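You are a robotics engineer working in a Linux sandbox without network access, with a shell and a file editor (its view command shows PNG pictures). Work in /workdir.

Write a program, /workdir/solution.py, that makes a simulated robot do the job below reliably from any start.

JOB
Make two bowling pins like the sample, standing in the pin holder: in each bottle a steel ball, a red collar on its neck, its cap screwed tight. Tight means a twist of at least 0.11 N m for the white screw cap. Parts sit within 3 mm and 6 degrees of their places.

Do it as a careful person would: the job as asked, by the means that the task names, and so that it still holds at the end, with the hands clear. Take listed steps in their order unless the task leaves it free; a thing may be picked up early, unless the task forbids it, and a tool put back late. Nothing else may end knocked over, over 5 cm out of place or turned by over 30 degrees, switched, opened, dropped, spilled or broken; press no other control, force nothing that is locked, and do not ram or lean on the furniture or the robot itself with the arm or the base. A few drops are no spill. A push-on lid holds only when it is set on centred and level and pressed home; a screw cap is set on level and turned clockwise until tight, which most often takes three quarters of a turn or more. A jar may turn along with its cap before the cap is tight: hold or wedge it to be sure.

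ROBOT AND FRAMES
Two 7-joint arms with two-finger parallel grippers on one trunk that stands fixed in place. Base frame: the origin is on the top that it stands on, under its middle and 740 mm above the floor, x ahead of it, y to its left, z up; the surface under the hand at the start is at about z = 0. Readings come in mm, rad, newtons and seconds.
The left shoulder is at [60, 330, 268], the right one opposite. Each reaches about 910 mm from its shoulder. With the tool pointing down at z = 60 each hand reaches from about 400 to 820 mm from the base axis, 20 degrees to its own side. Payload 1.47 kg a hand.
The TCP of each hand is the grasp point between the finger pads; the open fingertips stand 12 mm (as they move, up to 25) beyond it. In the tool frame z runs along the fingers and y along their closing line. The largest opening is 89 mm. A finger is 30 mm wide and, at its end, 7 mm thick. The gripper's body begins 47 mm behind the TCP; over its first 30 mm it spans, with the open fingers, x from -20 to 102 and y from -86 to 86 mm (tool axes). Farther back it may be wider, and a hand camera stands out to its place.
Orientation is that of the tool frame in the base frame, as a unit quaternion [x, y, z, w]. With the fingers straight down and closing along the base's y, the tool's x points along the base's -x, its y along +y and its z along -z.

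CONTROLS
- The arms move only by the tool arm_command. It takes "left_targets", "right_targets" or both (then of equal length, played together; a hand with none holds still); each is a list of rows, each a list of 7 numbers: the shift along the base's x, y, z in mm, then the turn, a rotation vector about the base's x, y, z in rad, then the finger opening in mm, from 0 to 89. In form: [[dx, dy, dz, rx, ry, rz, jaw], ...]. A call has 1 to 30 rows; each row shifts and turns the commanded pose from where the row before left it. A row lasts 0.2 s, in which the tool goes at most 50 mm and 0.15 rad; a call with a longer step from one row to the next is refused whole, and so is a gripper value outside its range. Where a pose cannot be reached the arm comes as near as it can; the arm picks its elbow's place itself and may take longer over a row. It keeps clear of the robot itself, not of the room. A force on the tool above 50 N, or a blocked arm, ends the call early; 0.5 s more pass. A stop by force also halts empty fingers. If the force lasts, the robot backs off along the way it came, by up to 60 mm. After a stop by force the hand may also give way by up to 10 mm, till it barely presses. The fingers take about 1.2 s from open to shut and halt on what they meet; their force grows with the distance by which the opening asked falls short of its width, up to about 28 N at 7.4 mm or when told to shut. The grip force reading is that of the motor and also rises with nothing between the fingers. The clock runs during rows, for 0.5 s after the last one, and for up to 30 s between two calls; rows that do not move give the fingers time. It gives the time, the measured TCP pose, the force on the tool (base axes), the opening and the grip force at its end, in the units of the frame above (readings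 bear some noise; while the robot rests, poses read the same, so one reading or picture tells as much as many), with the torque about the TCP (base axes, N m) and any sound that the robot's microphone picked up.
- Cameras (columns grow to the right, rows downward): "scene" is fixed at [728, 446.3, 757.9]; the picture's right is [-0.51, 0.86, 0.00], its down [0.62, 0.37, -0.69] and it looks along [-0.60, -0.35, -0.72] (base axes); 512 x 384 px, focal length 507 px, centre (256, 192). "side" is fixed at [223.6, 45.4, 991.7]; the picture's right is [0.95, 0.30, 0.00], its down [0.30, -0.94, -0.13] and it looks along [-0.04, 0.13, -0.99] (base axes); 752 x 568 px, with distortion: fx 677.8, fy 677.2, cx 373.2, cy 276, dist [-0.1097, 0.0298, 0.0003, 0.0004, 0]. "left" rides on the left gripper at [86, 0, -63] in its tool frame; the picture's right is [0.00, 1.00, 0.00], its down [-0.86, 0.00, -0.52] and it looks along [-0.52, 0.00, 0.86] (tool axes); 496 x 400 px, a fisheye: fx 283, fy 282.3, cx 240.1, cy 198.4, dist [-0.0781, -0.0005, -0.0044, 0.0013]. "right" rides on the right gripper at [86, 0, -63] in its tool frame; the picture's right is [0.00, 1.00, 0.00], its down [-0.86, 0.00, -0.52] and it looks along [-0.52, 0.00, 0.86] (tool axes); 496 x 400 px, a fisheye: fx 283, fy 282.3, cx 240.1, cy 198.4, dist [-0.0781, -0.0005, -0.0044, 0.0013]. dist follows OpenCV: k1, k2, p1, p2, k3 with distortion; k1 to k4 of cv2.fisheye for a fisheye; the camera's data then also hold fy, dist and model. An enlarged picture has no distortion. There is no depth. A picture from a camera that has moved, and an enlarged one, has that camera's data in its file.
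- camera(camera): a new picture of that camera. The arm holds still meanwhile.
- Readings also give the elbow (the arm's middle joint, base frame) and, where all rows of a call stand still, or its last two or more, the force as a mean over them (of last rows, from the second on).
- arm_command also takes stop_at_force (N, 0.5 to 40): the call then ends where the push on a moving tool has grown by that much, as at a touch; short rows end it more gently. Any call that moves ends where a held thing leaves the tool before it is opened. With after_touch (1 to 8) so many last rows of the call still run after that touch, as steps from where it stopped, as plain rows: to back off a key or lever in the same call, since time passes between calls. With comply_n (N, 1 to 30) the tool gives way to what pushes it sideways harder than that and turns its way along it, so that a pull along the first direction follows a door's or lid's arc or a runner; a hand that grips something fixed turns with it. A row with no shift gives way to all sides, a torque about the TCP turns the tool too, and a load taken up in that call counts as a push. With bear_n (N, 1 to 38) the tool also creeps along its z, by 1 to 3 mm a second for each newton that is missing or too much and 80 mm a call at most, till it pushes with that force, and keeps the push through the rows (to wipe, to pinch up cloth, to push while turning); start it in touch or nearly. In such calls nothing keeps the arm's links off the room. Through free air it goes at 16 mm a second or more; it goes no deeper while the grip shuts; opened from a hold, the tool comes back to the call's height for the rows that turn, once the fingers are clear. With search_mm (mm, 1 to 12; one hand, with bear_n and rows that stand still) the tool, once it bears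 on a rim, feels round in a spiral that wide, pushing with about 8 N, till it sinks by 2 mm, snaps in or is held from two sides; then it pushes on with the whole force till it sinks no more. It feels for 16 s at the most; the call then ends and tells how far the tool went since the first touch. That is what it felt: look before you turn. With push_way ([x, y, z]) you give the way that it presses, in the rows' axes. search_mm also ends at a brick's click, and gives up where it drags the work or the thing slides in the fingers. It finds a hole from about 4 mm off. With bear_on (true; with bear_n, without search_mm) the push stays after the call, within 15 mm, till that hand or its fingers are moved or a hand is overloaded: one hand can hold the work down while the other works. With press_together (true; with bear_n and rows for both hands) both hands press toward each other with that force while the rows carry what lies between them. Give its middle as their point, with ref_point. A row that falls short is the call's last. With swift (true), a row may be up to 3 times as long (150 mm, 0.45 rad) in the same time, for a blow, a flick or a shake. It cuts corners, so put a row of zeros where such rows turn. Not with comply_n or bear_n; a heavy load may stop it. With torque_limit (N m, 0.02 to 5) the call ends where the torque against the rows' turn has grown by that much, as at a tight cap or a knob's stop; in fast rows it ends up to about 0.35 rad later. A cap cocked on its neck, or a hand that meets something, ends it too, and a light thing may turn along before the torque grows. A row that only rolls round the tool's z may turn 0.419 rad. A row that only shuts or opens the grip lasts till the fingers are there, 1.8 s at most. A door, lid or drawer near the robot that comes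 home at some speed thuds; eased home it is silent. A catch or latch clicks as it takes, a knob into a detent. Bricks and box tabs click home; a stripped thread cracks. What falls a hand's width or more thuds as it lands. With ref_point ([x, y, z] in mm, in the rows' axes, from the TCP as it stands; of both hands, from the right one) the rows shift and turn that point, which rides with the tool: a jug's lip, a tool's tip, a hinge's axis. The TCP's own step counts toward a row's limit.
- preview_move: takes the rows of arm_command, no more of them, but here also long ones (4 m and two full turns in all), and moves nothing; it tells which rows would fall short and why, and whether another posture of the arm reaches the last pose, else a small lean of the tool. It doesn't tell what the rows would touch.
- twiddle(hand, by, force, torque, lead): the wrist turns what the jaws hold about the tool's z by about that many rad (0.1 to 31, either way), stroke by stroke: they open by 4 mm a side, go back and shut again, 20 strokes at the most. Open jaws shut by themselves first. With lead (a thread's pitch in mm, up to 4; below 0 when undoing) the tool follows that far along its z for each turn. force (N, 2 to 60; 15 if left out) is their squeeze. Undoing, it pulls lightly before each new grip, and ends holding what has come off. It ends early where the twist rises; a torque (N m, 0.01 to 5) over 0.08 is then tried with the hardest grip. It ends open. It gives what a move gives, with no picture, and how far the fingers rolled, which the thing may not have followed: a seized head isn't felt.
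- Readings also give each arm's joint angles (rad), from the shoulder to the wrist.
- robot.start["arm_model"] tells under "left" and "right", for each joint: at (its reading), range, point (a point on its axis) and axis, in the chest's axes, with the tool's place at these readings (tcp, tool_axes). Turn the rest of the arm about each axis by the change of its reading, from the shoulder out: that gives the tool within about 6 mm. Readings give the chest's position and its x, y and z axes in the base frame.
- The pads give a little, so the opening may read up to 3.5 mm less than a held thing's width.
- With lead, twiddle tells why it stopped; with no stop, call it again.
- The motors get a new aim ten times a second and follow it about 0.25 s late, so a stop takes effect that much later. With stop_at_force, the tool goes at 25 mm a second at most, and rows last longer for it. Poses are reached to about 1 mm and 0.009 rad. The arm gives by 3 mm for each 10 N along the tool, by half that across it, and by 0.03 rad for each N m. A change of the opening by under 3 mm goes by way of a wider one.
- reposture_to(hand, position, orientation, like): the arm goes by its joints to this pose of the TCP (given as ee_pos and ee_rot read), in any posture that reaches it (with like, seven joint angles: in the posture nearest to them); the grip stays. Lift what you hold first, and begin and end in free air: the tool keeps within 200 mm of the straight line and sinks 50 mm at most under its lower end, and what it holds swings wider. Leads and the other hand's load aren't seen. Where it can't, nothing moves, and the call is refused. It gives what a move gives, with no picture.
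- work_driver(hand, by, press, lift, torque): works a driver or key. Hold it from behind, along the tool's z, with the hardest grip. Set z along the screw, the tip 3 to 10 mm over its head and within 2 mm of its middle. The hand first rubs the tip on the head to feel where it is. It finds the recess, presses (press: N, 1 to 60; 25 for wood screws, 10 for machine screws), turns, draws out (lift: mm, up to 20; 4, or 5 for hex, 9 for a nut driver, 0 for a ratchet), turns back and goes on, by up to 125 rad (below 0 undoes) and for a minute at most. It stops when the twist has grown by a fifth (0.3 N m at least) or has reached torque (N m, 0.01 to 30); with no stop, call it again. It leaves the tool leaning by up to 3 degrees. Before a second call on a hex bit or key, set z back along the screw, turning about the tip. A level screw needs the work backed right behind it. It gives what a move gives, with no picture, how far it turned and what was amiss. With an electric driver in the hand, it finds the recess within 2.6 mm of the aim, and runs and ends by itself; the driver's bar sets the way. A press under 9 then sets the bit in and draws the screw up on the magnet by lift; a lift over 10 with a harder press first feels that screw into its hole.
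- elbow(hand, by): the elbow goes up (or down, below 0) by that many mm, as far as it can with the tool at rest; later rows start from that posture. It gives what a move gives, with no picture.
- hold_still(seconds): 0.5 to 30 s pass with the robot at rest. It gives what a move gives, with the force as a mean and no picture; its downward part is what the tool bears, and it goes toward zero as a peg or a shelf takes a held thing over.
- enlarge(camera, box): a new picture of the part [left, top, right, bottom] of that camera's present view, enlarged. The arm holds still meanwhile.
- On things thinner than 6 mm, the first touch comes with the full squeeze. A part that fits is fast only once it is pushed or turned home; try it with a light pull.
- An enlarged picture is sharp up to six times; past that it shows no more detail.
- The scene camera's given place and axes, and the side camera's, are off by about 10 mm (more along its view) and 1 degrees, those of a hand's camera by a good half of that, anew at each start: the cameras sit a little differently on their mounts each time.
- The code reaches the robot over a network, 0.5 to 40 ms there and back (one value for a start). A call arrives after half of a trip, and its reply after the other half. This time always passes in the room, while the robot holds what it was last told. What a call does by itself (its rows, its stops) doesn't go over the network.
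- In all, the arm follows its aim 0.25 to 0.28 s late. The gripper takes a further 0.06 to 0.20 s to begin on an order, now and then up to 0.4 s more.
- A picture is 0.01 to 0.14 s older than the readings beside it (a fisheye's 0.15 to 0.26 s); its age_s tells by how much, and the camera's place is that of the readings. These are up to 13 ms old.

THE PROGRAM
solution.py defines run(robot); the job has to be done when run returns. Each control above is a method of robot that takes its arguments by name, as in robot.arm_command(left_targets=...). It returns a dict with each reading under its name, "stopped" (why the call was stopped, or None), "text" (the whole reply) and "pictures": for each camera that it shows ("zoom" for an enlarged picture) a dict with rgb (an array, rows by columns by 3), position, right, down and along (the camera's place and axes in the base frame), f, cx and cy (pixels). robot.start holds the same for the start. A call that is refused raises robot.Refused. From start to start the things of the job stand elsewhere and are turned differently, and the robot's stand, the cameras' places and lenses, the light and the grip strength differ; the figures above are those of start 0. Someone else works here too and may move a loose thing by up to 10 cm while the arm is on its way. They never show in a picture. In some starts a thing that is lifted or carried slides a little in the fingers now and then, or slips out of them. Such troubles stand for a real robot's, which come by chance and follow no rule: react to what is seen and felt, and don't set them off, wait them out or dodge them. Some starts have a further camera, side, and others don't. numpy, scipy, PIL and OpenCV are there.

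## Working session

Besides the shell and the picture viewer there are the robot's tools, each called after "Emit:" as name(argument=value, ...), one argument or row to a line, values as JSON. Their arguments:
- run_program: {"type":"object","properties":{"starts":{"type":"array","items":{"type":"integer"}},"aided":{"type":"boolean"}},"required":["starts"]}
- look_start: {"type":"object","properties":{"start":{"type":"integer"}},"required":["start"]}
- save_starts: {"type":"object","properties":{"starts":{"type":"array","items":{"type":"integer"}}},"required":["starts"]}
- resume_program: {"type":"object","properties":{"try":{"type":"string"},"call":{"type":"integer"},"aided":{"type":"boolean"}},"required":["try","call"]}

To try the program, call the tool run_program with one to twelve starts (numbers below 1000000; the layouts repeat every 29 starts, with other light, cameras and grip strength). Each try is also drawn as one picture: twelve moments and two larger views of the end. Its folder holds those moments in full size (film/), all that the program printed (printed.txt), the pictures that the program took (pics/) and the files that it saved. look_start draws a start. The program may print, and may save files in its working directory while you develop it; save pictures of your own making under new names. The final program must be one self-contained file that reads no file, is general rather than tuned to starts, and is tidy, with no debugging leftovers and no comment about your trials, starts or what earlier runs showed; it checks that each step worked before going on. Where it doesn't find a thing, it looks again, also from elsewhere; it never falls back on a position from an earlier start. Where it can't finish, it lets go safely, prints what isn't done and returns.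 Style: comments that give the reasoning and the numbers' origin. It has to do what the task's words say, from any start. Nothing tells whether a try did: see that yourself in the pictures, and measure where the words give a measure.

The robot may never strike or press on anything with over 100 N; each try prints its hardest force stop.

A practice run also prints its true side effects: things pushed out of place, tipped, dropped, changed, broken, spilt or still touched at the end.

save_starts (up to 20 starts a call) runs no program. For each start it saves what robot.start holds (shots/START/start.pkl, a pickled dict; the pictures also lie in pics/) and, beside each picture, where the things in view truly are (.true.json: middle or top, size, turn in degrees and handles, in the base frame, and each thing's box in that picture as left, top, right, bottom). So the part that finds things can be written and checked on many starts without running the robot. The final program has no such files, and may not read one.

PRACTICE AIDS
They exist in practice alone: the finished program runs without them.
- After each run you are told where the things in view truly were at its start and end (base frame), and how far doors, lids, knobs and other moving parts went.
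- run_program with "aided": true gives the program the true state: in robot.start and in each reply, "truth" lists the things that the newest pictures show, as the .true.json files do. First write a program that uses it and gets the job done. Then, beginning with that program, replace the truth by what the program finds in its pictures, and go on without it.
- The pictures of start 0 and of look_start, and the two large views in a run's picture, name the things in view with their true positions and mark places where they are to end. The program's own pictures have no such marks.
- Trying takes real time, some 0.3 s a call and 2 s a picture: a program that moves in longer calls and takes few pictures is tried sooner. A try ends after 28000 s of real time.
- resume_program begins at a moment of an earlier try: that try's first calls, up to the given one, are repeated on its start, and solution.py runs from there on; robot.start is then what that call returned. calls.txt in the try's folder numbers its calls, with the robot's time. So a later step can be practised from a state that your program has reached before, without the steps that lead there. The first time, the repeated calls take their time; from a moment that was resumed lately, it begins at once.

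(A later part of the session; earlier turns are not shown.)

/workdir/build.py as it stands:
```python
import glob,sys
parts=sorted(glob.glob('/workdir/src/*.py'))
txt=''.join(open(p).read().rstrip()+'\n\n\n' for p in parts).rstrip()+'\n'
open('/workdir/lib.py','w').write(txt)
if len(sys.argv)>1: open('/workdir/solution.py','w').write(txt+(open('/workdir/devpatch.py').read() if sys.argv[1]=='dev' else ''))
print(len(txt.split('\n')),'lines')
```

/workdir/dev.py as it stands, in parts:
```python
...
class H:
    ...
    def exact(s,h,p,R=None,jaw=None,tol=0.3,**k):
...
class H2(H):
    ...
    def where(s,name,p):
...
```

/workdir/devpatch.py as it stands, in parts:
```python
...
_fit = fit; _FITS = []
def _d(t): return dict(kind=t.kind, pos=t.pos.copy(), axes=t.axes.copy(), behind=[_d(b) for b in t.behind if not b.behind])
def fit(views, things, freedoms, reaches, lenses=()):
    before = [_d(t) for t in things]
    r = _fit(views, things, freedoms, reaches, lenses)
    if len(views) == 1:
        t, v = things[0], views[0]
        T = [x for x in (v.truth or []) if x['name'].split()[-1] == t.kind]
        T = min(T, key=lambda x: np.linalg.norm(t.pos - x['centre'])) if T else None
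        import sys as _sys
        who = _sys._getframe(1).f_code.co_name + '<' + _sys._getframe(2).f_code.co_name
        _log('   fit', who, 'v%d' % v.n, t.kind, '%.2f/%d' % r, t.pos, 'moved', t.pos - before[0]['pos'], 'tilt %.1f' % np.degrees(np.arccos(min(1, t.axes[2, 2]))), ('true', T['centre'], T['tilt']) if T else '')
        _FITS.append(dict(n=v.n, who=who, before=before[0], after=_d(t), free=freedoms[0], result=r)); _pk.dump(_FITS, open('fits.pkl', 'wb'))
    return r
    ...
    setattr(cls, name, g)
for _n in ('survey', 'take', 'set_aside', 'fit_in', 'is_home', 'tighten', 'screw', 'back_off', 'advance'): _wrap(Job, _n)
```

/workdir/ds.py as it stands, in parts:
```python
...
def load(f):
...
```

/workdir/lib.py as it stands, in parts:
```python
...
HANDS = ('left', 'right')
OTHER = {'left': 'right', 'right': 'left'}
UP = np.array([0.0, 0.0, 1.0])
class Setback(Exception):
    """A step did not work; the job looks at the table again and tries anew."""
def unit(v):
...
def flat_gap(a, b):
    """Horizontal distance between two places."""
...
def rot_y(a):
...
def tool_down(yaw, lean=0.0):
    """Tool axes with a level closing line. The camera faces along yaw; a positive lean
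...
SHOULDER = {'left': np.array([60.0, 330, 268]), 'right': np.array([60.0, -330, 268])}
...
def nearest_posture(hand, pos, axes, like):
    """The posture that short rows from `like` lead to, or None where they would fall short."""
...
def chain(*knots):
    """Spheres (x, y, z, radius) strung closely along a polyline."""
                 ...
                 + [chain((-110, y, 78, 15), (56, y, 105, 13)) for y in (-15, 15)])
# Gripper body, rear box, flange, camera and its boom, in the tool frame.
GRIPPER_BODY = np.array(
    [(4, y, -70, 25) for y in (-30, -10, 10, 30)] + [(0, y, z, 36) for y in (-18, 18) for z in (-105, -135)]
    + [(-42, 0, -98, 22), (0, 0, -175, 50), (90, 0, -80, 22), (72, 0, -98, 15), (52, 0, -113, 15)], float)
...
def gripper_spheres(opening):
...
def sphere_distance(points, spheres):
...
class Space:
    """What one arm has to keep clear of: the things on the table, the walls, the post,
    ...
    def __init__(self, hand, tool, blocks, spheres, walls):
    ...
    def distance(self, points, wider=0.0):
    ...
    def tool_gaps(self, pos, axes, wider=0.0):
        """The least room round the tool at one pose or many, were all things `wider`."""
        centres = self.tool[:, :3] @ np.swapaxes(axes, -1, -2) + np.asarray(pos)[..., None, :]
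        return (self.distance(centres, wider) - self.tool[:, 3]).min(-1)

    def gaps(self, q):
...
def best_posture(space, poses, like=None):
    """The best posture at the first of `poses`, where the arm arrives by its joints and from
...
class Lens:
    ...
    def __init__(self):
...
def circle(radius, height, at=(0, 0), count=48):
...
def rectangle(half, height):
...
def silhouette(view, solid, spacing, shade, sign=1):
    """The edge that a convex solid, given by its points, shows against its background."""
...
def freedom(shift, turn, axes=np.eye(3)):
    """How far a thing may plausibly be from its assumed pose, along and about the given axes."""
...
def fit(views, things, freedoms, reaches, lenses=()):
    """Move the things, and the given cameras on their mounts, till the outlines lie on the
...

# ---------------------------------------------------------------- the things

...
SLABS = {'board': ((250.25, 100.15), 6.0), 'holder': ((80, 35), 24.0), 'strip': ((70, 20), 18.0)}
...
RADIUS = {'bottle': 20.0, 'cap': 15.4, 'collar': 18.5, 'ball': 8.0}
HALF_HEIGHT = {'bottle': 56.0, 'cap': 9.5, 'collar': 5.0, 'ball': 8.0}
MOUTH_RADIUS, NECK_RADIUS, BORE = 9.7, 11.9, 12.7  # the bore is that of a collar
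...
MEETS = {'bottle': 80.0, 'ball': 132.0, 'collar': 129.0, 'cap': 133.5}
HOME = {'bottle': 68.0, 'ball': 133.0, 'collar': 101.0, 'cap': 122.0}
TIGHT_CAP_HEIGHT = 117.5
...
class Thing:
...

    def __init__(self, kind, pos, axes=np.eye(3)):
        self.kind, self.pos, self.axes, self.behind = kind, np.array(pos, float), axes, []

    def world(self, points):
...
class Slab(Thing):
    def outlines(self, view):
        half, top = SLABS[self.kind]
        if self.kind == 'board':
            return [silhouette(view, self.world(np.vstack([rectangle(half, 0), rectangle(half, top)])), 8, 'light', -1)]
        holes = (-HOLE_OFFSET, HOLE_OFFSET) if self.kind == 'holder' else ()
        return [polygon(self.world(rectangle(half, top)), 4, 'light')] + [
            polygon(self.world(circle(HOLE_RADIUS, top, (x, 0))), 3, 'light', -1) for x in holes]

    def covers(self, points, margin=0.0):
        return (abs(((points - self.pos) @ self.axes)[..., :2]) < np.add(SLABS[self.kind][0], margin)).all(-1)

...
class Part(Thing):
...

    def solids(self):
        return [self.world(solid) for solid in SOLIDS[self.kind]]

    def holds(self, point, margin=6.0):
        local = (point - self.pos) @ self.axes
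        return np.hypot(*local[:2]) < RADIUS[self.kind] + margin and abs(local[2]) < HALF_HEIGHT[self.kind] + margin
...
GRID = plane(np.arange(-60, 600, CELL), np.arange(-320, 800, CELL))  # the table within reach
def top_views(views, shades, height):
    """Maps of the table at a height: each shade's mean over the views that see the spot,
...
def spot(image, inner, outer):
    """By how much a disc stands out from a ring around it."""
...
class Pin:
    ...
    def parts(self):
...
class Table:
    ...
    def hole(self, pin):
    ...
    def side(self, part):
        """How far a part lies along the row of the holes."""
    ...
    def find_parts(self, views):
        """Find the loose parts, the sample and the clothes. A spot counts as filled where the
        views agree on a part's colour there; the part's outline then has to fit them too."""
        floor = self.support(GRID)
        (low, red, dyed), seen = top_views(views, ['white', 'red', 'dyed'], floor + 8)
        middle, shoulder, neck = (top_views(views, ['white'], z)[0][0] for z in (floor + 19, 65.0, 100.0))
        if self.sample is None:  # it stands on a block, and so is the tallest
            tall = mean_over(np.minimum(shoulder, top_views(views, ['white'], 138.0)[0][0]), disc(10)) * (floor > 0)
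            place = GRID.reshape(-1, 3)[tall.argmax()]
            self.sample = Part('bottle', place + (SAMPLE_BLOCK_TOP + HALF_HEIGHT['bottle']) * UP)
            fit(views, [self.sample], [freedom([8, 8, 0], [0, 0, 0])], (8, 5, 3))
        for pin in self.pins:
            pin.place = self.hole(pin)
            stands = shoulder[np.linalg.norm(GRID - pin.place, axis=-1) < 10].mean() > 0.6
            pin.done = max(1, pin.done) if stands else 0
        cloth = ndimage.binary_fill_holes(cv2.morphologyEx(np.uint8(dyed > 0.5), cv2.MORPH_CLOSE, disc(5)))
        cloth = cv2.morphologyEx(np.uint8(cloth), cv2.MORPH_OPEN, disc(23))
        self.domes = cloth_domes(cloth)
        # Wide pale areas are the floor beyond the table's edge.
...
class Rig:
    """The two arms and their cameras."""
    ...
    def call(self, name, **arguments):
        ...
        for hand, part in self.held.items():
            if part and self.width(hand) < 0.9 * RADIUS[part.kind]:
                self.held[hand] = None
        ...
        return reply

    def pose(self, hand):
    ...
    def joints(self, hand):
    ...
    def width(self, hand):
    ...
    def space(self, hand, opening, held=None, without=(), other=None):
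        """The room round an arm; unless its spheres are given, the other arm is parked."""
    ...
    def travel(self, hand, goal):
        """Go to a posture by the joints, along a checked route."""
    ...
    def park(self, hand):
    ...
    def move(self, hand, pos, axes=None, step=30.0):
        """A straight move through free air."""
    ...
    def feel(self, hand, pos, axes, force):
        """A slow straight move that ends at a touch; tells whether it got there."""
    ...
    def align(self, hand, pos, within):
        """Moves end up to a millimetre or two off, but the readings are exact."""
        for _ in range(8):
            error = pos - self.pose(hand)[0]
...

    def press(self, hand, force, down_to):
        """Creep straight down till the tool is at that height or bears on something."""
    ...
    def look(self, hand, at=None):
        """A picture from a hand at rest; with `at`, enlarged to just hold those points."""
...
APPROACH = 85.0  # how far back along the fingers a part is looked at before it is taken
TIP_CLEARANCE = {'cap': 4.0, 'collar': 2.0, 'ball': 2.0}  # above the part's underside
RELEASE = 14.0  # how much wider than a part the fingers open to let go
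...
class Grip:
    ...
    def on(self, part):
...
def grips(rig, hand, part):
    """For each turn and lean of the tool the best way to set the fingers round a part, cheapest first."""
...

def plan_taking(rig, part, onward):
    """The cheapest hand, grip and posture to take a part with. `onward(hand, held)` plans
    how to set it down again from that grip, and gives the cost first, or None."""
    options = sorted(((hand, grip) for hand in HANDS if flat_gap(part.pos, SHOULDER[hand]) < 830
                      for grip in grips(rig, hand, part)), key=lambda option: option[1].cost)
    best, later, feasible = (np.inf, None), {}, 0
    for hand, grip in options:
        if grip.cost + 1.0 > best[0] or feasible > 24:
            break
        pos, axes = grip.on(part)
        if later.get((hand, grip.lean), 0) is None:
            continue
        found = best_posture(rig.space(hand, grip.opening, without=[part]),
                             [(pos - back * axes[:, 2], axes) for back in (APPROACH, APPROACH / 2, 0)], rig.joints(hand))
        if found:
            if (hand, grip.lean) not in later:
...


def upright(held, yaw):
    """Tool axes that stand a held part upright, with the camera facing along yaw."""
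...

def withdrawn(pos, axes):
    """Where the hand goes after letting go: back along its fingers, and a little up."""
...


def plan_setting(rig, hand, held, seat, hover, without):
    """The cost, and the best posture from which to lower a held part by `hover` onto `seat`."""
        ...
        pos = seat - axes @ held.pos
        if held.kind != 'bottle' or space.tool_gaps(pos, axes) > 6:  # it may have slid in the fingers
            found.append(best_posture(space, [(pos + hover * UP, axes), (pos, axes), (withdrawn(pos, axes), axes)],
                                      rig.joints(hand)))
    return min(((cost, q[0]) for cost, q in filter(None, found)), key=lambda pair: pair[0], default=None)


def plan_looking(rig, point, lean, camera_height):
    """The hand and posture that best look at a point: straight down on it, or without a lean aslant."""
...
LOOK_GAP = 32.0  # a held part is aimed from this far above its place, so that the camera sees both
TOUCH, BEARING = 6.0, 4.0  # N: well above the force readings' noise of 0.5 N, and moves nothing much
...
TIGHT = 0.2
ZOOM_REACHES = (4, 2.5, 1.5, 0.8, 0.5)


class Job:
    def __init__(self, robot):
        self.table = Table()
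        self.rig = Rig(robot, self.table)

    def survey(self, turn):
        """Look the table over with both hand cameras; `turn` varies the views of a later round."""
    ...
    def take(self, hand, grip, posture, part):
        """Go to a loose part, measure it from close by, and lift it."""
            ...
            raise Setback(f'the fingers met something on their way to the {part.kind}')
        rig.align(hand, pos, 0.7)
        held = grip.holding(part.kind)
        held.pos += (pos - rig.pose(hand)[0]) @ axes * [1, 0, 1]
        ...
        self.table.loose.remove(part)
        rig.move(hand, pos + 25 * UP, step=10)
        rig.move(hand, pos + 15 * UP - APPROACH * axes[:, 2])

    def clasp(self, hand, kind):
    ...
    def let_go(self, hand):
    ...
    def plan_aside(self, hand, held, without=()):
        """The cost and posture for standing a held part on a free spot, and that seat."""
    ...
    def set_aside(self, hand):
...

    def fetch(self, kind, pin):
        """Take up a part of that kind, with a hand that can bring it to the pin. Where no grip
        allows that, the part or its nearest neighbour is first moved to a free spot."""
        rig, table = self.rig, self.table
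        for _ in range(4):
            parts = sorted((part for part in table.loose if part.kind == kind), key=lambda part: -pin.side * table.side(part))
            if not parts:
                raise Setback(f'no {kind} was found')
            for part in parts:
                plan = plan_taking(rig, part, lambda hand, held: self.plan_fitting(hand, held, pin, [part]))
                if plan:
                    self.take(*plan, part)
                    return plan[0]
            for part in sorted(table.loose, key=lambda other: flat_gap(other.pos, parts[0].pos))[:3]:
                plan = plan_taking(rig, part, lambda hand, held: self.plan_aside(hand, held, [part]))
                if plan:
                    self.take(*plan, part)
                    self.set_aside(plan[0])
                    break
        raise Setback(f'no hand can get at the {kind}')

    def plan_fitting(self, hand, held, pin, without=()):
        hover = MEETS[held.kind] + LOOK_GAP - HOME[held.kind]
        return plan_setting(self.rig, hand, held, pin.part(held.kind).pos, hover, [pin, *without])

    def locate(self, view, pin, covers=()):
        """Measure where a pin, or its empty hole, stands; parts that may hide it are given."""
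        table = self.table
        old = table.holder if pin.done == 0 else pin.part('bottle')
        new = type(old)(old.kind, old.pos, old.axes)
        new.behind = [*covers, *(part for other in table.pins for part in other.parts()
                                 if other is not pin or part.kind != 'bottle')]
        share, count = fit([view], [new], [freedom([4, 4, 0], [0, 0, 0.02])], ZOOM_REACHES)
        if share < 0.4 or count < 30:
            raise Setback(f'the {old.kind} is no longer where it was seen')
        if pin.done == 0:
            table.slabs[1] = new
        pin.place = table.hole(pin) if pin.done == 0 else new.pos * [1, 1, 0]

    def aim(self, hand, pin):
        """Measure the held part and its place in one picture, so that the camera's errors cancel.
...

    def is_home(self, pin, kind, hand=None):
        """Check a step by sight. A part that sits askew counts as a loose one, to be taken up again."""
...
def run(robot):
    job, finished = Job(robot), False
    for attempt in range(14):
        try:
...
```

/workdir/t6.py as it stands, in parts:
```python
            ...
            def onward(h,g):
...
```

```bash
cd /workdir; cat > t17.py <<'EOF'
from ds import *
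M=[m for m in pickle.load(open('/workdir/map.pkl','rb')) if m['r']==m['r']]
C=np.array([60.,330,0])
col=chain((60,330,0,64),(60,330,53,50),(60,330,200,50))
rows=[]
for m in M:
    d=np.array([np.cos(m['phi']),np.sin(m['phi']),0]); p=C+m['r']*d+[0,0,m['z']]; A=tool_down(m['yaw'],m['lean'])
    g=[]
    for op in (56,89):
        T=gripper_spheres(op); c=T[:,:3]@A.T+p; D=cdist(c,col[:,:3])-T[:,3:]-col[:,3]; g.append(D.min()); i,j=np.unravel_index(D.argmin(),D.shape)
    rows.append((m['h']=='left',np.degrees(m['rel']),np.degrees(m['lean']),m['z'],m['r'],*g,*T[i,:3],c[i,2]))
R=np.array(rows)
for h in (0,1):
  for rel in range(0,360,45):
    s=R[(R[:,0]==h)&(abs(R[:,1]-rel)<1)]
    print(h,rel,len(s),'op56',np.percentile(s[:,5],[0,25,50,75,100]).round(),'op89',np.percentile(s[:,6],[0,25,50,75,100]).round())
s=R[(R[:,0]==0)&(R[:,6]>14)]
print(s[np.argsort(-s[:,6])][:24].round().astype(int))
EOF
python3 t17.py
```

```text
0 0 11 op56 [ 9. 12. 16. 21. 27.] op89 [ 9. 14. 16. 22. 27.]
0 45 12 op56 [ 4. 15. 21. 24. 30.] op89 [-1. 15. 18. 22. 27.]
0 90 22 op56 [13. 17. 20. 24. 33.] op89 [ 2. 10. 14. 18. 27.]
0 135 16 op56 [ -7.  13.  22.  25. 137.] op89 [ -7.  11.  20.  25. 132.]
0 180 20 op56 [-1. 10. 18. 25. 37.] op89 [ 9. 13. 18. 25. 40.]
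0 225 12 op56 [-5.  9. 20. 23. 34.] op89 [-5.  5. 18. 22. 32.]
0 270 14 op56 [14. 17. 19. 24. 32.] op89 [ 2.  7. 12. 18. 26.]
0 315 6 op56 [ 2. 11. 18. 20. 26.] op89 [-2. 10. 15. 18. 23.]
1 0 24 op56 [14. 20. 23. 35. 46.] op89 [14. 21. 24. 35. 46.]
1 45 34 op56 [ 9. 17. 25. 30. 79.] op89 [ 5. 15. 23. 27. 79.]
1 90 36 op56 [14. 20. 25. 30. 51.] op89 [ 7. 12. 18. 25. 40.]
1 135 30 op56 [-12.  17.  27.  32.  75.] op89 [-11.  15.  24.  30.  75.]
1 180 36 op56 [-1. 16. 30. 44. 74.] op89 [ 8. 18. 32. 44. 85.]
1 225 28 op56 [-11.  16.  23.  28.  76.] op89 [-11.  13.  20.  27.  76.]
1 270 39 op56 [13. 20. 24. 27. 67.] op89 [ 4. 13. 17. 23. 57.]
1 315 17 op56 [ 5. 17. 28. 34. 83.] op89 [ 0. 11. 23. 30. 75.]
[[   0  135  -50  135  227  137  132   12  -48    9  138]
 [   0  180  -50  135   94   28   40   90    0  -80  255]
 [   0  180  -50   70  105   37   37   90    0  -80  190]
 [   0  180  -50   70  105   37   37   90    0  -80  190]
 [   0  135  -50   70  126   37   35   12  -48    9   73]
 [   0  225  -50   70  123   34   32   12   48    9   73]
 [   0  135  -50   70  121   32   30   12  -48    9   73]
 [   0  180  -50   70   98   30   30   90    0  -80  190]
 [   0  180   20   15  215   29   29   90    0  -80   59]
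 [   0    0   20   70  102   27   27  -42    0  -98  176]
 [   0   45   20   70  119   30   27  -12  -48    9   66]
 [   0   90  -50   15  147   26   27    0  -78  -70   60]
 [   0  270  -25   15  155   32   26    0   78  -70   78]
 [   0   90  -25   15  155   32   26    0  -78  -70   78]
 [   0  270  -50   15  145   25   25   -9   51   -6   12]
 [   0  135    0   15  136   25   25   90    0  -80   95]
 [   0  135    0   15  136   25   25   90    0  -80   95]
 [   0  135  -25   70  122   24   24   90    0  -80  181]
 [   0    0   20   70   99   24   24  -42    0  -98  176]
 [   0  180   20   15  209   23   23   90    0  -80   59]
 [   0  225  -50   70  114   25   23   12   48    9   73]
 [   0   90   20   15  155   31   23    0  -78  -70   81]
 [   0  180    0   15  185   23   23   90    0  -80   95]
 [   0   45    0   70  121   23   23    0  -18 -135  205]]
```

```bash
cd /workdir; cat >> t17.py <<'EOF'
print()
for rel,lean in ((90,0),(180,0),(180,-25),(180,-50),(0,0),(0,20),(135,-25),(135,-50)):
  for z in (15,70,135):
    print(rel,lean,z,[(m['h'][0],round(np.degrees(m['phi'])),round(m['r'])) for m in sorted(M,key=lambda m:m['phi']) if round(np.degrees(m['rel'])) in (rel,360-rel) and round(np.degrees(m['lean']))==lean and m['z']==z])
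EOF
python3 t17.py | tail -24 | sed "s/[(',]//g; s/)/,/g" | cut -c1-200
```

```text
90 0 15 [r -80 146, r -80 145, r -45 153, r -45 153, l -15 177, l -15 194, r -10 159,]
90 0 70 [r -80 139, r -80 139, r -45 142, r -45 142, r -10 147,]
90 0 135 [l -60 145, l -60 145, l -15 145, l -15 147, l 20 153, l 20 155, l 55 157, l 55 155,]
180 0 15 [r -80 171, l -60 216, r -45 180, l -15 195, r -10 185, l 20 213, l 55 217,]
180 0 70 [r -80 172, l -60 203, r -45 174, l -15 181, r -10 180, l 20 203, l 55 205,]
180 0 135 [l -60 171, l -15 172, l 20 169, l 55 178,]
180 -25 15 [r -80 126, l -60 166, r -45 130, l -15 135, r -10 134, l 20 175, l 55 178,]
180 -25 70 [l -60 128, l -15 130, l 20 139, l 55 143,]
180 -25 135 [l -60 139, l -15 140, l 20 131, l 55 132,]
180 -50 15 [r -80 78, l -60 78, r -45 81, l -15 85, r -10 84, l 20 84, l 55 83,]
180 -50 70 [r -80 98, l -60 102, r -45 105, l -15 107, r -10 105, l 20 105, l 55 101,]
180 -50 135 [l -60 143, l -15 94, r -10 94, l 20 143, l 55 143,]
0 0 15 [r -45 122, l -15 127, r -10 129, l 20 135,]
0 0 70 [r -45 122, l -15 126, r -10 127, l 20 130,]
0 0 135 [l -60 136, l -15 130, l 20 129, l 55 148,]
0 20 15 [r -80 89, r -45 91, l -15 96, r -10 97, l 20 99, l 55 97,]
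0 20 70 [r -80 92, r -45 99, l -15 101, r -10 102, l 20 102, l 55 99,]
0 20 135 [l -60 83, l -15 90, r -10 91, l 20 90, l 55 96,]
135 -25 15 [r -80 110, r -80 111, l -60 114, r -45 115, r -45 111, l -15 119, l -15 114, r -10 119, l 20 116, l 55 127,]
135 -25 70 [r -80 111, l -60 110, l -60 114, r -45 119, l -15 122, l -15 124, r -10 122, l 20 125, l 20 123, l 55 121, l 55 117,]
135 -25 135 [l -60 119, l -60 104, l -15 121, l -15 112, l 20 115, l 20 116, l 55 122, l 55 128,]
135 -50 15 [r -80 98, l -60 91, l -60 102, r -45 96, r -45 104, l -15 105, l -15 107, r -10 105, l 20 107, l 20 101, l 55 103, l 55 92,]
135 -50 70 [r -80 114, l -60 117, l -60 120, r -45 121, r -45 123, l -15 127, l -15 127, r -10 126, l 20 127, l 20 126, l 55 121, l 55 118,]
135 -50 135 [r -80 227, r -80 107, l -60 106, l -60 109, r -45 110, r -45 112, l -15 115, l -15 116, r -10 115, l 20 117, l 20 117, l 55 115, l 55 113,]
```

```bash
cd /workdir; cat > t18.py <<'EOF'
from ds import *
from scipy.optimize import least_squares
M=[m for m in pickle.load(open('/workdir/map.pkl','rb')) if m['r']==m['r']]
C=np.array([60.,330,0]); T=gripper_spheres(56)
P=np.array([T[:,:3]@tool_down(m['yaw'],m['lean']).T+C+m['r']*np.array([np.cos(m['phi']),np.sin(m['phi']),0])+[0,0,m['z']] for m in M])
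left=np.array([m['h']=='left' for m in M])
grp=np.zeros(len(T),int); nf=(len(T)-len(GRIPPER_BODY))//2
for k in (0,nf): grp[k+nf-4:k+nf]=1
b=2*nf; grp[b:b+8]=2; grp[b+8]=3; grp[b+9]=4; grp[b+10:]=5
def gaps(p,full=False):
    cx,cy,z0=p[:3]; z=np.clip(P[...,2],z0,230)
    d=np.sqrt((P[...,0]-cx)**2+(P[...,1]-cy)**2+(P[...,2]-z)**2)-T[:,3]-np.array(p[3:])[grp]
    return (d.min(1),grp[d.argmin(1)]) if full else d.min(1)
for x0 in ([60,330,50]+[72]*6,):
    r=least_squares(gaps,x0,loss='cauchy',f_scale=3); print(r.x)
    g,k=gaps(r.x,True)
    for h in (0,1): print(h,np.percentile(g[left==h],[0,5,25,50,75,90,95,100]).round(1))
    print(np.bincount(k))
    p=list(r.x[:3])+[0]*6; g=gaps(p)
    for h in (0,1): print(h,np.percentile(g[left==h],[0,5,25,50,75,90,95,100]).round(1))
g,k=gaps(r.x,True)
for i in np.flatnonzero((g>8)&left)[::3]:
    m=M[i]; p=C+m['r']*np.array([np.cos(m['phi']),np.sin(m['phi']),0])+[0,0,m['z']]
    q=nearest_posture('left',p,tool_down(m['yaw'],m['lean']),m['q'])
    sp=Space('left',T,[],np.zeros((0,4)),(-170,900))
    print(round(g[i]),[round(np.degrees(m[k])) for k in('phi','rel','lean')],m['z'],m['r'],None if q is None else sp.gaps(q)[0].round())
EOF
python3 t18.py
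```

```text
[ 67.07 333.09  62.16  77.08  66.49  67.83  59.99  70.62  60.88]
0 [-12.9  -8.5  -2.9   0.3   3.8   7.   10.4 111.5]
1 [-14.3  -9.7  -3.4   0.5   6.2  18.6  37.6  57.3]
[114 111  23  18  24  67]
0 [ 54.9  57.3  62.7  67.5  73.2  77.6  79.4 188.6]
1 [ 49.3  57.3  63.3  67.8  77.2  86.3 101.2 127. ]
12 [-60, 0, 0] 135 136.0 None
42 [-60, 180, 0] 15 216.0 None
9 [-60, 180, -25] 135 139.0 [ 39. 110.  17.]
11 [-60, 270, -50] 15 148.0 None
11 [-15, 0, -25] 70 212.0 None
10 [-15, 90, -50] 15 145.0 None
16 [-15, 180, 0] 15 195.0 None
12 [-15, 270, -25] 15 160.0 None
56 [-15, 315, 0] 15 183.0 None
12 [20, 0, -25] 70 214.0 None
9 [20, 90, 20] 15 158.0 None
32 [20, 180, 0] 15 213.0 [135.  -7. -25.]
38 [20, 180, -50] 135 143.0 [185. 111.  15.]
8 [20, 315, 20] 15 118.0 None
49 [55, 45, -25] 15 222.0 None
57 [55, 135, 0] 15 193.0 None
26 [55, 180, 0] 70 205.0 [194.  48.  -3.]
22 [55, 270, -25] 70 169.0 None
```

```bash
cd /workdir; grep -n -B9 -A2 LOST runs/026_start*/log.txt | cut -d- -f2- | cut -c1-200; grep -n '#4[23][0-9] ' runs/026_start12/log.txt | cut -c1-200 | head -30
```

```text
288- 760  415 #263       rep r 0  [220.7, 266.7, 212.2] F [0.1, 0.3, -0.3] Tz 0.0 -0.01 w 55.5 q7 2.368  
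289- 762  415 #264    fit measure<take v45 collar 0.95/58 [216.9 265.6 105.7] moved [-2.5 -1.9  0. ] tilt 0.3 ('true', [218.0, 268.0, 101.0], 0)
290- 764  418 #265       arm r 3  [215.1, 265.6, 176.0] F [0.0, 0.0, -0.6] Tz -0.01 0.04 w 55.5 q7 2.37  
291- 767  420 #266       arm r 12 {'stop_at_force': 6.0} [218.5, 266.3, 129.0] F [0.2, -0.3, 0.1] Tz 0.0 0.01 w 55.5 q7 2.367  
292- 768  421 #267       arm r 2  [217.4, 265.6, 127.9] F [0.3, -0.2, -0.4] Tz -0.06 -0.04 w 55.5 q7 2.367  
293- 771  423 #268       arm r 1  [217.6, 265.6, 128.1] F [0.01, 0.01, 0.08] Tz 0.03 -0.02 w 36.6 q7 2.372  
294- 775  425 #269       arm r 4  [216.7, 264.7, 152.3] F [0.3, -0.5, -0.3] Tz 0.0 -0.04 w 36.6 q7 2.372  
295- 777  426 #270       arm r 4  [218.0, 264.0, 225.9] F [-0.5, -0.2, 0.0] Tz 0.02 -0.01 w 36.6 q7 2.368  
296- 777  426 #270 fit_in right pin-1:2
0.023, 1.182, 2.368]
298-right_elbow: [115.7, -141.3, 493.5]
299-chest position: [-0.1, 0.1, 268.0]
457:1218  658 #420       rep l 0  [259.4, 520.1, 290.3] F [-1.1, 0.8, -0.9] Tz 0.01 -0.01 w 49.9 q7 0.091  
458:1224  661 #422       rep l 0  [340.5, 469.9, 280.2] F [1.0, -0.3, 0.2] Tz 0.01 0.02 w 49.9 q7 -0.806  
459:1229  662 #424       rep l 0  [384.4, 272.2, 380.2] F [0.4, -0.5, -1.0] Tz 0.02 0.01 w 49.9 q7 -0.801  
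460:1231  664 #425       rep l 0  [309.5, 379.7, 289.7] F [0.5, 0.1, 0.3] Tz 0.0 0.02 w 49.9 q7 -1.955  
461:1240  671 #427       rep l 0  [385.1, 272.6, 380.1] F [-0.4, 0.4, 0.2] Tz 0.01 0.01 w 49.9 q7 2.539  
462:1242  672 #428       rep l 0  [320.0, 250.0, 289.8] F [0.4, 0.0, 0.6] Tz 0.0 0.01 w 49.9 q7 2.55  
463:1251  672 #429  found [('cap', [379.0, 386.0, 10.0], 0), ('cap', [326.0, 238.0, 16.0], 0), ('col', [121.0, 216.0, 5.0], 0)] [2, 2] [219.2 309.7   0. ]
464:1251  672 #429 advance pin1:2
465:1251  672 #429 is_home pin1:2 collar
466:1260  681 #430       rep l 0  [305.0, 157.6, 229.8] F [0.5, -0.7, 0.4] Tz 0.02 0.0 w 49.9 q7 1.354  
467:1263  683 #431       rep l 0  [219.1, 352.4, 202.2] F [-0.4, 0.4, -0.5] Tz 0.01 0.01 w 49.9 q7 1.264  
468:1266  683 #432    fit inspect<is_home v79 collar 0.13/171 [218.1 351.7 122.4] moved [-1.  -1.  -6.6] tilt 2.9 ('true', [219.0, 354.0, 101.0], 0)
469:1266  683 #432    fit inspect<is_home v79 collar 0.98/127 [221.  352.8 105.6] moved [2.  0.1 4.6] tilt 0.1 ('true', [219.0, 354.0, 101.0], 0)
470:1269  683 #432 take right lean 15 open 56 cost 0.7  ('collar', [221.0, 353.0, 106.0])
471:1277  689 #433       rep l 0  [210.0, 70.2, 229.4] F [-0.1, 0.1, -1.1] Tz 0.01 0.02 w 49.9 q7 1.258  
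472:1284  694 #434       rep l 0  [423.3, 637.1, 285.9] F [0.6, 0.1, -0.4] Tz 0.02 0.0 w 49.9 q7 1.283  
473:1285  694 #435       arm r 1  [417.3, -384.0, 330.3] F [0.04, 0.08, 0.08] Tz -0.01 0.01 w 55.5 q7 2.585  
474:1288  697 #436       rep r 0  [238.1, 338.0, 211.8] F [0.5, -0.6, 0.5] Tz -0.02 -0.04 w 55.5 q7 1.887  
475:1291  697 #437    fit measure<take v80 collar 1.00/53 [219.8 352.1 105.6] moved [-1.2 -0.7  0. ] tilt 0.1 ('true', [219.0, 354.0, 101.0], 0)
476:1293  698 #438       arm r 3  [231.1, 342.3, 177.8] F [-0.7, -0.4, -0.1] Tz -0.01 0.0 w 55.5 q7 1.873  
477:1297  701 #439       arm r 12 {'stop_at_force': 6.0} [221.2, 351.3, 132.3] F [-0.8, -0.2, 0.5] Tz 0.03 0.03 w 55.5 q7 1.88  
```

```bash
cd /workdir; sed -n '297,303p;478,492p' runs/026_start12/log.txt | cut -c1-230; grep -a -n '^27[01]\b' runs/026_start12/calls.txt | cut -c1-300; tail -c 600 runs/026_start12/printed.txt
```

```text
 781  428 #271    LOST stopped (right hand): the held thing left the tool; the commanded pose is now the measured one angles: [1.274, 0.545, 0.045, 1.424, -0.023, 1.182, 2.368]
right_elbow: [115.7, -141.3, 493.5]
chest position: [-0.1, 0.1, 268.0]
chest axes: [[1.0, 0.0, 0.0], [0.0, 1.0, 0.0], [0.0, 0.0, 1.0]]
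heard: thud
stopped (right hand): the held thing left the tool; the commanded pose is now the measured one
 781  428 #271 SETBACK in fit_in the collar slipped out of the right hand
1298  702 #440       arm r 2  [221.4, 351.7, 130.4] F [-0.2, 0.1, 0.1] Tz -0.02 -0.03 w 55.5 q7 1.88  
1299  703 #441       arm r 2  [221.4, 351.8, 130.7] F [-0.5, 0.3, -0.4] Tz 0.01 0.03 w 55.5 q7 1.88  
1300  704 #442       arm r 2  [220.4, 350.7, 129.6] F [-0.1, -0.9, -1.0] Tz 0.01 -0.01 w 55.5 q7 1.88  
1302  705 #443       arm r 2  [220.5, 351.8, 129.8] F [0.1, 0.3, 0.0] Tz -0.03 0.02 w 55.5 q7 1.88  
1304  706 #444       arm r 1  [220.5, 351.6, 131.2] F [-0.07, -0.2, 1.28] Tz 0.0 -0.03 w 34.5 q7 1.881  
1309  708 #445       arm r 4  [221.4, 351.6, 154.0] F [1.2, -0.5, -0.7] Tz 0.01 0.0 w 22.9 q7 1.892  
1313  709 #446       arm r 4  [237.3, 336.7, 227.0] F [-0.3, -0.7, -1.0] Tz -0.02 -0.01 w 22.9 q7 1.897  
1313  709 #446 fit_in right pin1:2
1316  710 #447       rep r 0  [220.2, 352.6, 185.2] F [-1.5, -0.4, -0.7] Tz 0.02 0.0 w 22.9 q7 1.726  
1319  710 #448    fit aim<fit_in v81 collar 0.49/116 [210.8 357.8 155.2] moved [-8.8  4.8 -5.9] tilt 4.8 ('true', [217.0, 355.0, 151.0], 2)
1320  710 #448    fit locate<aim v81 bottle 0.20/388 [214.8 351.1  68. ] moved [-4.3 -1.6  0. ] tilt 0.0 ('true', [215.0, 353.0, 118.0], 2)
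1320  710 #448 SETBACK in fit_in the bottle is no longer where it was seen
1320  710 #448 SETBACK in advance the bottle is no longer where it was seen
1320  710 #448 back_off
1323  712 #449       rep l 0  [422.6, 636.7, 285.8] F [-0.1, 0.4, 0.1] Tz 0.01 0.02 w 49.9 q7 1.325  
270:270 430.2 s reposture_to
271:271 433.0 s reposture_to
Setback: the left hand fell short: out of reach
Setback: the collar does not sit in its place
Setback: the collar slipped out of the right hand
Setback: the fingers met something on their way to the collar
Setback: the collar does not sit in its place
Setback: the bottle is no longer where it was seen
Setback: no bottle was found
Setback: no hand can get at the bottle
Not done for one pin: put the collar in, put the cap in, tighten the cap
Not done for one pin: put the bottle in, put the ball in, put the collar in, put the cap in, tighten the cap
```

```bash
cd /workdir; python3 - <<'EOF'
import re
def sub(f,a,b,n=1):
    s=open('src/'+f).read(); assert s.count(a)>=1,(f,a); assert n==0 or s.count(a)==n,(f,a,s.count(a)); open('src/'+f,'w').write(s.replace(a,b))
# keep-out
sub('b_arm.py',"# Gripper body, rear box,","""# The robot halts any hand that comes into this zone round its left column (mapped with preview_move).
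KEEP_OUT = chain((67, 333, 62, 78), (67, 333, 100, 78), (67, 333, 140, 77), (67, 333, 230, 72))
# Gripper body, rear box,""")
sub('b_arm.py',"""        return (self.distance(centres, wider) - self.tool[:, 3]).min(-1)
""","""        barred = sphere_distance(centres.reshape(-1, 3), KEEP_OUT).reshape(centres.shape[:-1]) < self.tool[:, 3] / 2
        return np.where(barred, -1.0, self.distance(centres, wider) - self.tool[:, 3]).min(-1)
""")
sub('d_find.py',"""    def covers(self, points, margin=0.0):""","""    def solids(self):
        half, top = SLABS[self.kind]
        return [self.world(np.vstack([rectangle(half, 0), rectangle(half, top)]))]

    def covers(self, points, margin=0.0):""")
sub('d_find.py',"silhouette(view, self.world(np.vstack([rectangle(half, 0), rectangle(half, top)])), 8, 'light', -1)","silhouette(view, self.solids()[0], 8, 'light', -1)")
sub('d_find.py',"'ball': 133.0, 'collar'","'ball': 134.0, 'collar'")
sub('d_find.py',"""            stands = shoulder[np.linalg.norm(GRID - pin.place, axis=-1) < 10].mean() > 0.6
""","""            stands = (shoulder + collared)[np.linalg.norm(GRID - pin.place, axis=-1) < 10].mean() > 0.6
""")
sub('d_find.py',"""        middle, shoulder, neck = (top_views(views, ['white'], z)[0][0] for z in (floor + 19, 65.0, 100.0))
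""","""        middle, neck = (top_views(views, ['white'], z)[0][0] for z in (floor + 19, 100.0))
        shoulder, collared = top_views(views, ['white', 'red'], 65.0)[0]
""")
sub('c_camera.py',"""# ---------------------------------------------------------------- the things""","",0) if False else None
sub('e_rig.py',"if part and self.width(hand) < 0.9 * RADIUS[part.kind]:","if part and self.width(hand) < 2 * RADIUS[part.kind] - 7:")
sub('e_rig.py','''        """Moves end up to a millimetre or two off, but the readings are exact."""
        for _ in range(8):''','''        """Moves end up to two millimetres off. The readings are exact, but the joints
        go in steps of nearly a millimetre, so there is no gain in trying for long."""
        for _ in range(5):''')
open('src/c_camera.py','a').write('''

def best_fit(view, guesses, free):
    """Fit each guess of a thing's pose to an enlarged picture, till one is clearly right.
    Gives the best of them, or None where even that misses half of its outline."""
    best = 0.5, None
    for thing in guesses:
        share, count = fit([view], [thing], [free], (4, 2.5, 1.5, 0.8, 0.5))
        best = max(best, (share * (count > 30), thing), key=lambda pair: pair[0])
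        if best[0] > 0.8:
            break
    return best[1]
''')
sub('f_plan.py',"""def plan_taking(rig, part, onward):
    \"\"\"The cheapest hand, grip and posture to take a part with. `onward(hand, held)` plans
    how to set it down again from that grip, and gives the cost first, or None.\"\"\"
    options = sorted(((hand, grip) for hand in HANDS if flat_gap(part.pos, SHOULDER[hand]) < 830
                      for grip in grips(rig, hand, part)), key=lambda option: option[1].cost)
    best, later, feasible = (np.inf, None), {}, 0
    for hand, grip in options:
""","""def plan_taking(rig, part, onward, failed):
    \"\"\"The cheapest hand, grip and posture to take a part with. `onward(hand, held)` plans
    how to set it down again from that grip, and gives the cost first, or None. Grips like
    the `failed` ones (each a tool pose) cost more.\"\"\"
    options = [(hand, grip) for hand in HANDS if flat_gap(part.pos, SHOULDER[hand]) < 830 for grip in grips(rig, hand, part)]
    for _, grip in options:
        pos, axes = grip.on(part)
        grip.cost += 3 * sum(flat_gap(pos, old[0]) < 30 and abs(axes - old[1]).max() < 0.5 for old in failed)
    best, later, feasible = (np.inf, None), {}, 0
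    for hand, grip in sorted(options, key=lambda option: option[1].cost):
""")
sub('f_plan.py',"""        found = best_posture(rig.space(hand, grip.opening, without=[part]),
                             [(pos - back * axes[:, 2], axes) for back in (APPROACH, APPROACH / 2, 0)], rig.joints(hand))
""","""        way = [pos - APPROACH * axes[:, 2], pos - APPROACH / 2 * axes[:, 2], pos, pos + LIFT * UP]
        found = best_posture(rig.space(hand, grip.opening, without=[part]), [(at, axes) for at in way], rig.joints(hand))
""")
sub('f_plan.py',"""TIP_CLEARANCE =""","""LIFT = 14.0  # how far it is raised straight up before the hand draws back again
TIP_CLEARANCE =""")
sub('f_plan.py',"""def withdrawn(pos, axes):""","""def tipped(axes):
    \"\"\"Tool axes at which a collar or cap is hooked over the neck: tipped toward the plumb line, or past it.\"\"\"
    return axes @ rot_y(-0.33 if axes[2, 0] > 0.1 else 0.33)


def withdrawn(pos, axes):""")
sub('f_plan.py',"""        if held.kind != 'bottle' or space.tool_gaps(pos, axes) > 6:  # it may have slid in the fingers
            found.append(best_posture(space, [(pos + hover * UP, axes), (pos, axes), (withdrawn(pos, axes), axes)],
                                      rig.joints(hand)))
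""","""        way = [(pos + hover * UP, axes), (pos, axes), (withdrawn(pos, axes), axes)]
        if hooked:
            way.insert(1, (seat + (MEETS[held.kind] - HOME[held.kind]) * UP - tipped(axes) @ held.pos, tipped(axes)))
        if held.kind != 'bottle' or space.tool_gaps(pos, axes) > 6:  # it may have slid in the fingers
            found.append(best_posture(space, way, rig.joints(hand)))
""")
sub('f_plan.py',"def plan_setting(rig, hand, held, seat, hover, without):","def plan_setting(rig, hand, held, seat, hover, without, hooked=False):")
sub('g_job.py',"""ZOOM_REACHES = (4, 2.5, 1.5, 0.8, 0.5)
""","""HOOKED = ('collar', 'cap')
""")
sub('g_job.py',"""        self.rig = Rig(robot, self.table)
""","""        self.rig = Rig(robot, self.table)
        self.failed = []  # the tool poses of grips that did not get their part up
""")
sub('g_job.py',"""        pos, axes = grip.on(part)
        rig.move(hand, pos - (50""","""        pos, axes = grip.on(part)
        self.failed.append((pos, axes))
        rig.move(hand, pos - (50""")
sub('g_job.py',"""        rig.align(hand, pos, 0.7)
        held""","""        rig.align(hand, pos, 0.9)
        held""")
sub('g_job.py',"""        rig.move(hand, pos + 25 * UP, step=10)
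        rig.move(hand, pos + 15 * UP - APPROACH * axes[:, 2])
""","""        rig.move(hand, pos + LIFT * UP, step=8)
        rig.move(hand, pos - APPROACH * axes[:, 2])
        self.failed.pop()
""")
s=open('src/g_job.py').read()
a=s.index("    def fetch(self, kind, pin):"); b=s.index("    def is_home(self")
s=s[:a]+'''    def fetch(self, kind, pin):
        """Take up a part of that kind, with a hand that can bring it to the pin. Where no grip
        allows that, the part or one of its neighbours is first moved to a free spot."""
        rig, table = self.rig, self.table
        unmoved = list(table.loose)
        while parts := sorted((part for part in table.loose if part.kind == kind), key=lambda part: -pin.side * table.side(part)):
            for part in parts:
                plan = plan_taking(rig, part, lambda hand, held: self.plan_fitting(hand, held, pin, [part]), self.failed)
                if plan:
                    self.take(*plan, part)
                    return plan[0]
            gaps = {other: min(flat_gap(other.pos, part.pos) for part in parts) for other in unmoved}
            for part in sorted((other for other in unmoved if gaps[other] < 110), key=gaps.get):
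                plan = plan_taking(rig, part, lambda hand, held: self.plan_aside(hand, held, [part]), self.failed)
                if plan:
                    unmoved.remove(part)
                    self.take(*plan, part)
                    self.set_aside(plan[0])
                    break
            else:
                raise Setback(f'no hand can get at the {kind}')
        raise Setback(f'no {kind} was found')

    def plan_fitting(self, hand, held, pin, without=()):
        hover = MEETS[held.kind] + LOOK_GAP - HOME[held.kind]
        return plan_setting(self.rig, hand, held, pin.part(held.kind).pos, hover, [pin, *without], held.kind in HOOKED)

    def locate(self, view, pin, covers=()):
        """Measure where a pin, or its empty hole, stands; parts that may hide it are given."""
        table = self.table
        old = table.holder if pin.done == 0 else pin.part('bottle')
        behind = [*covers, *(part for other in table.pins for part in other.parts() if other is not pin or part.kind != 'bottle')]
        guess = type(old)(old.kind, old.pos, old.axes, behind + [table.holder] * (pin.done > 0))
        new = best_fit(view, [guess], freedom([4, 4, 0], [0, 0, 0.02]))
        if new is None:
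            raise Setback(f'the {old.kind} is no longer where it was seen')
        if pin.done == 0:
            table.slabs[1] = new
        pin.place = table.hole(pin) if pin.done == 0 else new.pos * [1, 1, 0]

    def aim(self, hand, pin):
        """Measure the held part and its place in one picture, so that the camera's errors cancel.
        The pads centre a part between them; along them it may have slid or tipped."""
        rig = self.rig
        part, (pos, axes) = rig.load(hand), rig.pose(hand)
        level = MEETS[part.kind] - HALF_HEIGHT[part.kind]
        view = rig.look(hand, np.vstack(part.solids() + [circle(26, z, pin.place) for z in (level, max(level - 35, 24))]))
        slides = [(0, 0, 0)] + [(reach * np.cos(a), 0, reach * np.sin(a)) for reach in (5, 10) for a in np.arange(6) * np.pi / 3]
        seen = best_fit(view, (Part(part.kind, part.pos + axes @ slide, part.axes) for slide in slides),
                        freedom([3, 0.5, 3], [0, 0.1 * (part.kind != 'ball'), 0], axes))
        if seen:
            rig.held[hand] = Part(part.kind, (seen.pos - pos) @ axes, axes.T @ seen.axes)
        self.locate(view, pin, [rig.load(hand)])

    def hook(self, hand, pin, axes):
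        """A collar or cap fits its neck to under a millimetre, finer than the arm moves. So it is
        tipped, its low edge dipped beside the neck and drawn against it, and only then set level.
        The bottle gives by that millimetre or two, and so centres itself in the bore."""
        rig, held, aslant = self.rig, self.rig.held[hand], tipped(axes)
        low = unit(aslant @ held.axis * [1, 1, 0])
        edge = held.pos + BORE * low @ axes - HALF_HEIGHT[held.kind] * held.axis
        rim = pin.place + (HOME['bottle'] + HALF_HEIGHT['bottle']) * UP + NECK_RADIUS * low
        rig.move(hand, rim + 3.5 * low + 7 * UP - aslant @ edge, aslant, step=15)
        rig.align(hand, rim + 3.5 * low + 3 * UP - aslant @ edge, 0.7)
        for out, depth, turned in ((3.5, 3, aslant), (-1.2, 3, aslant), (-1.2, 3.5, axes), (BORE - NECK_RADIUS, 6, axes)):
            rig.feel(hand, rim + out * low - depth * UP - turned @ edge, turned, TOUCH)

    def fit_in(self, hand, pin):
        """Lower the held part to its place. The height at which it bears tells whether it went home."""
        rig = self.rig
        kind, plan = rig.held[hand].kind, self.plan_fitting(hand, rig.held[hand], pin)
        if plan is None:
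            raise Setback(f'the {hand} hand cannot bring the {kind} to its place')
        rig.travel(hand, plan[1])
        above = rig.pose(hand)[0][2]
        for _ in range(5):
            self.aim(hand, pin)
            held, axes = rig.held[hand], rig.pose(hand)[1]
            axes = upright(held, np.arctan2(-axes[0, 1], axes[1, 1]))
            origin = pin.place - axes @ held.pos
            if kind in HOOKED:
                self.hook(hand, pin, axes)
            else:
                rig.move(hand, origin + (MEETS[kind] + 9) * UP, axes, step=15)
                rig.align(hand, origin + (MEETS[kind] + 5) * UP, 0.7)
            if kind == 'ball':
                rig.feel(hand, origin + HOME[kind] * UP, None, TOUCH)
            else:
                rig.press(hand, BEARING, origin[2] + HOME[kind] + 0.7)
            if rig.load(hand).pos[2] < HOME[kind] + 3:
                return self.let_go(hand)
            rig.move(hand, np.r_[rig.pose(hand)[0][:2], above + 2], step=12)
        raise Setback(f'the {kind} would not go into its place')

    def inspect(self, hand, pin, kind):
        """Look at what was put on a pin; gives that part as it sits, or None."""
        view = self.rig.look(hand, np.vstack([circle(24, z, pin.place) for z in (20 if kind == 'bottle' else 85, 145)]))
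        behind = {'bottle': [self.table.holder], 'collar': pin.parts(), 'cap': []}[kind]
        heights = np.linspace(TIGHT_CAP_HEIGHT if kind == 'cap' else HOME[kind], MEETS[kind], 4)
        return best_fit(view, (Part(kind, pin.place + height * UP, behind=behind) for height in heights),
                        freedom([1, 1, 4], [0.05, 0.05, 0]))

    def holds_ball(self, pin):
        """Look straight down the bottle's neck."""
        hand, posture = plan_looking(self.rig, pin.place, -0.4, 265)
        self.rig.park(OTHER[hand])
        self.rig.travel(hand, posture)
        view = self.rig.look(hand, circle(14, 124, pin.place))
        self.locate(view, pin)
        return True

'''+s[b:]
open('src/g_job.py','w').write(s)
sub('d_find.py',"""    def __init__(self, kind, pos, axes=np.eye(3)):
        self.kind, self.pos, self.axes, self.behind = kind, np.array(pos, float), axes, []""","""    def __init__(self, kind, pos, axes=np.eye(3), behind=()):
        self.kind, self.pos, self.axes, self.behind = kind, np.array(pos, float), axes, behind""")
sub('g_job.py',"for attempt in range(14):","for attempt in range(ATTEMPTS):")
sub('g_job.py',"HOOKED = ('collar', 'cap')\n","HOOKED = ('collar', 'cap')\nATTEMPTS = 14\n")
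s=open('devpatch.py').read()
s=s.replace("_sys._getframe(1).f_code.co_name + '<' + _sys._getframe(2).f_code.co_name","'<'.join(_sys._getframe(k).f_code.co_name for k in (1, 2, 3) if _sys._getframe(k).f_code.co_name != 'best_fit')")
s=s.replace("for b in t.behind if not b.behind]","for b in t.behind if not b.behind or b.kind == 'holder'] if t.kind != 'holder' or top else []").replace("def _d(t): return","def _d(t, top=True): return").replace("behind=[_d(b) for","behind=[_d(b, False) for")
s=s.replace("'fit_in', 'is_home'","'fit_in', 'hook', 'is_home'")
s+='''
ATTEMPTS = 4
_adv = Job.advance
def _dadv(self, pin):
    if _os.path.exists('/workdir/EMPTY') and pin.done == 1 and pin.side < 0 and not pin.setbacks: self.holds_ball(pin)
    return _adv(self, pin)
Job.advance = _dadv
'''
open('devpatch.py','w').write(s)
EOF
python3 - <<'EOF'
import numpy as np,sys
sys.path.insert(0,'/workdir')
import subprocess; subprocess.run('cd /workdir; python3 build.py dev',shell=True)
from lib import *
for L in (0,-0.26,-0.8,0.26):
    a=tipped(tool_down(0.3,L)); print(L,[round(l,2) for l in np.arange(-1.5,1,0.01) if abs(tool_down(0.3,l)-a).max()<0.006])
EOF
cat dry.py | head -60
```

```text
1703 lines
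0 [np.float64(-0.33)]
-0.26 [np.float64(0.07)]
-0.8 [np.float64(-0.47)]
0.26 [np.float64(-0.07)]
# kinematic dry run with ideal perception
from fake import *; import lib, copy
lib.time.sleep=lambda s:None
class Bot:
    class Refused(Exception): pass
    def __init__(s,start):
        s.start=start; s.q={h:np.array(start[h+'_joint angles']) for h in HANDS}; s.w={h:88. for h in HANDS}; s.size=0; s.turned=0; s.n={'rep':0,'arm':0,'pic':0}; s.job=None; s.minrow=np.full(3,99.)
    def reply(s,stopped=None):
        r={'stopped':stopped,'t':0,'text':''}
        for h in HANDS:
            p,A=tool_pose(h,s.q[h]); tq=max(0,s.turned-9.2)*0.55*(1 if p[2]>100 else -1)
            r.update({h+'_ee_pos':p.tolist(),h+'_ee_rot':Rotation.from_matrix(A).as_quat().tolist(),h+'_joint angles':s.q[h].tolist(),h+'_gripper_width':s.w[h],h+'_force':[0,0,0],h+'_ft_torque':[0,0,tq]})
        return r
    def reposture_to(s,hand,position,orientation,like): s.q[hand]=np.array(like); s.n['rep']+=1; return s.reply()
    def arm_command(s,left_targets=None,right_targets=None,ref_point=None,bear_n=None,torque_limit=None,**k):
        h='left' if left_targets else 'right'; rows=np.array(left_targets or right_targets); p,A=tool_pose(h,s.q[h]); s.n['arm']+=1
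        assert len(rows)<=30 and np.linalg.norm(rows[:,:3],axis=1).max()<=50 and np.linalg.norm(rows[:,3:6],axis=1).max()<=0.15 and 0<=rows[0,6]<=89,rows
        ref=np.array(ref_point or [0,0,0.])
        if bear_n and not abs(rows[:,5]).any():
            L=s.job.rig.load(h); onpin=any(flat_gap(L.pos,x.place)<5 for x in s.job.table.pins); rows[0,2]=(HOME[L.kind] if onpin else 6+HALF_HEIGHT[L.kind])-L.pos[2]
        for r in rows:
            R=Rotation.from_rotvec(r[3:6]).as_matrix(); p=p+ref+r[:3]-R@ref; ref=R@ref; A=R@A
            q=nearest_posture(h,p,A,s.q[h])
            if q is None: print('   short',h,p); break
            s.q[h]=q
            if bear_n and r[5]:
                s.turned-=r[5]
                if torque_limit and s.turned>9.45: break
        s.w[h]=rows[0,6] or s.size
        return s.reply()
    def camera(s,camera): s.n['pic']+=1; return {'pictures':{camera:s.start['pictures'][camera]}}
    def enlarge(s,camera,box):
        s.n['pic']+=1
        if not(0<=box[0]<box[2]<=496 and 0<=box[1]<box[3]<=400): print('box',box)
        return {'pictures':{'zoom':s.start['pictures'][camera]}}
lib.fit=lambda *a:(0.9,100)
_clasp=Job.clasp
def clasp(self,hand,kind): self.rig.robot.size=2*RADIUS[kind]-0.3; _clasp(self,hand,kind)
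Job.clasp=clasp
Job.inspect=lambda self,hand,pin,kind: Part(kind,pin.place+(TIGHT_CAP_HEIGHT if self.rig.robot.turned>9 else HOME[kind])*UP)
_t=Job.tighten
def tighten(self,pin): self.rig.robot.turned=0; _t(self,pin); self.rig.robot.turned=0
Job.tighten=tighten
_aside=Job.set_aside
def aside(self,h): print('   aside',self.rig.held[h].kind); _aside(self,h)
Job.set_aside=aside
_init=Job.__init__
def init(self,robot): _init(self,robot); robot.job=self
Job.__init__=init
for s in map(int,sys.argv[1:]):
    t,rig=world(s); t0=time.time()
    def update(self,views):
        if not self.slabs: self.slabs,self.sample,self.loose,self.domes=t.slabs,t.sample,t.loose,t.domes
        for pin in self.pins: pin.place=self.hole(pin)
        self.known=True
    Table.update=update
    b=Bot(rig.robot.start); print(s,end=': '); run(b); print('    ',b.n,'%.0fs'%(time.time()-t0),flush=True)
```

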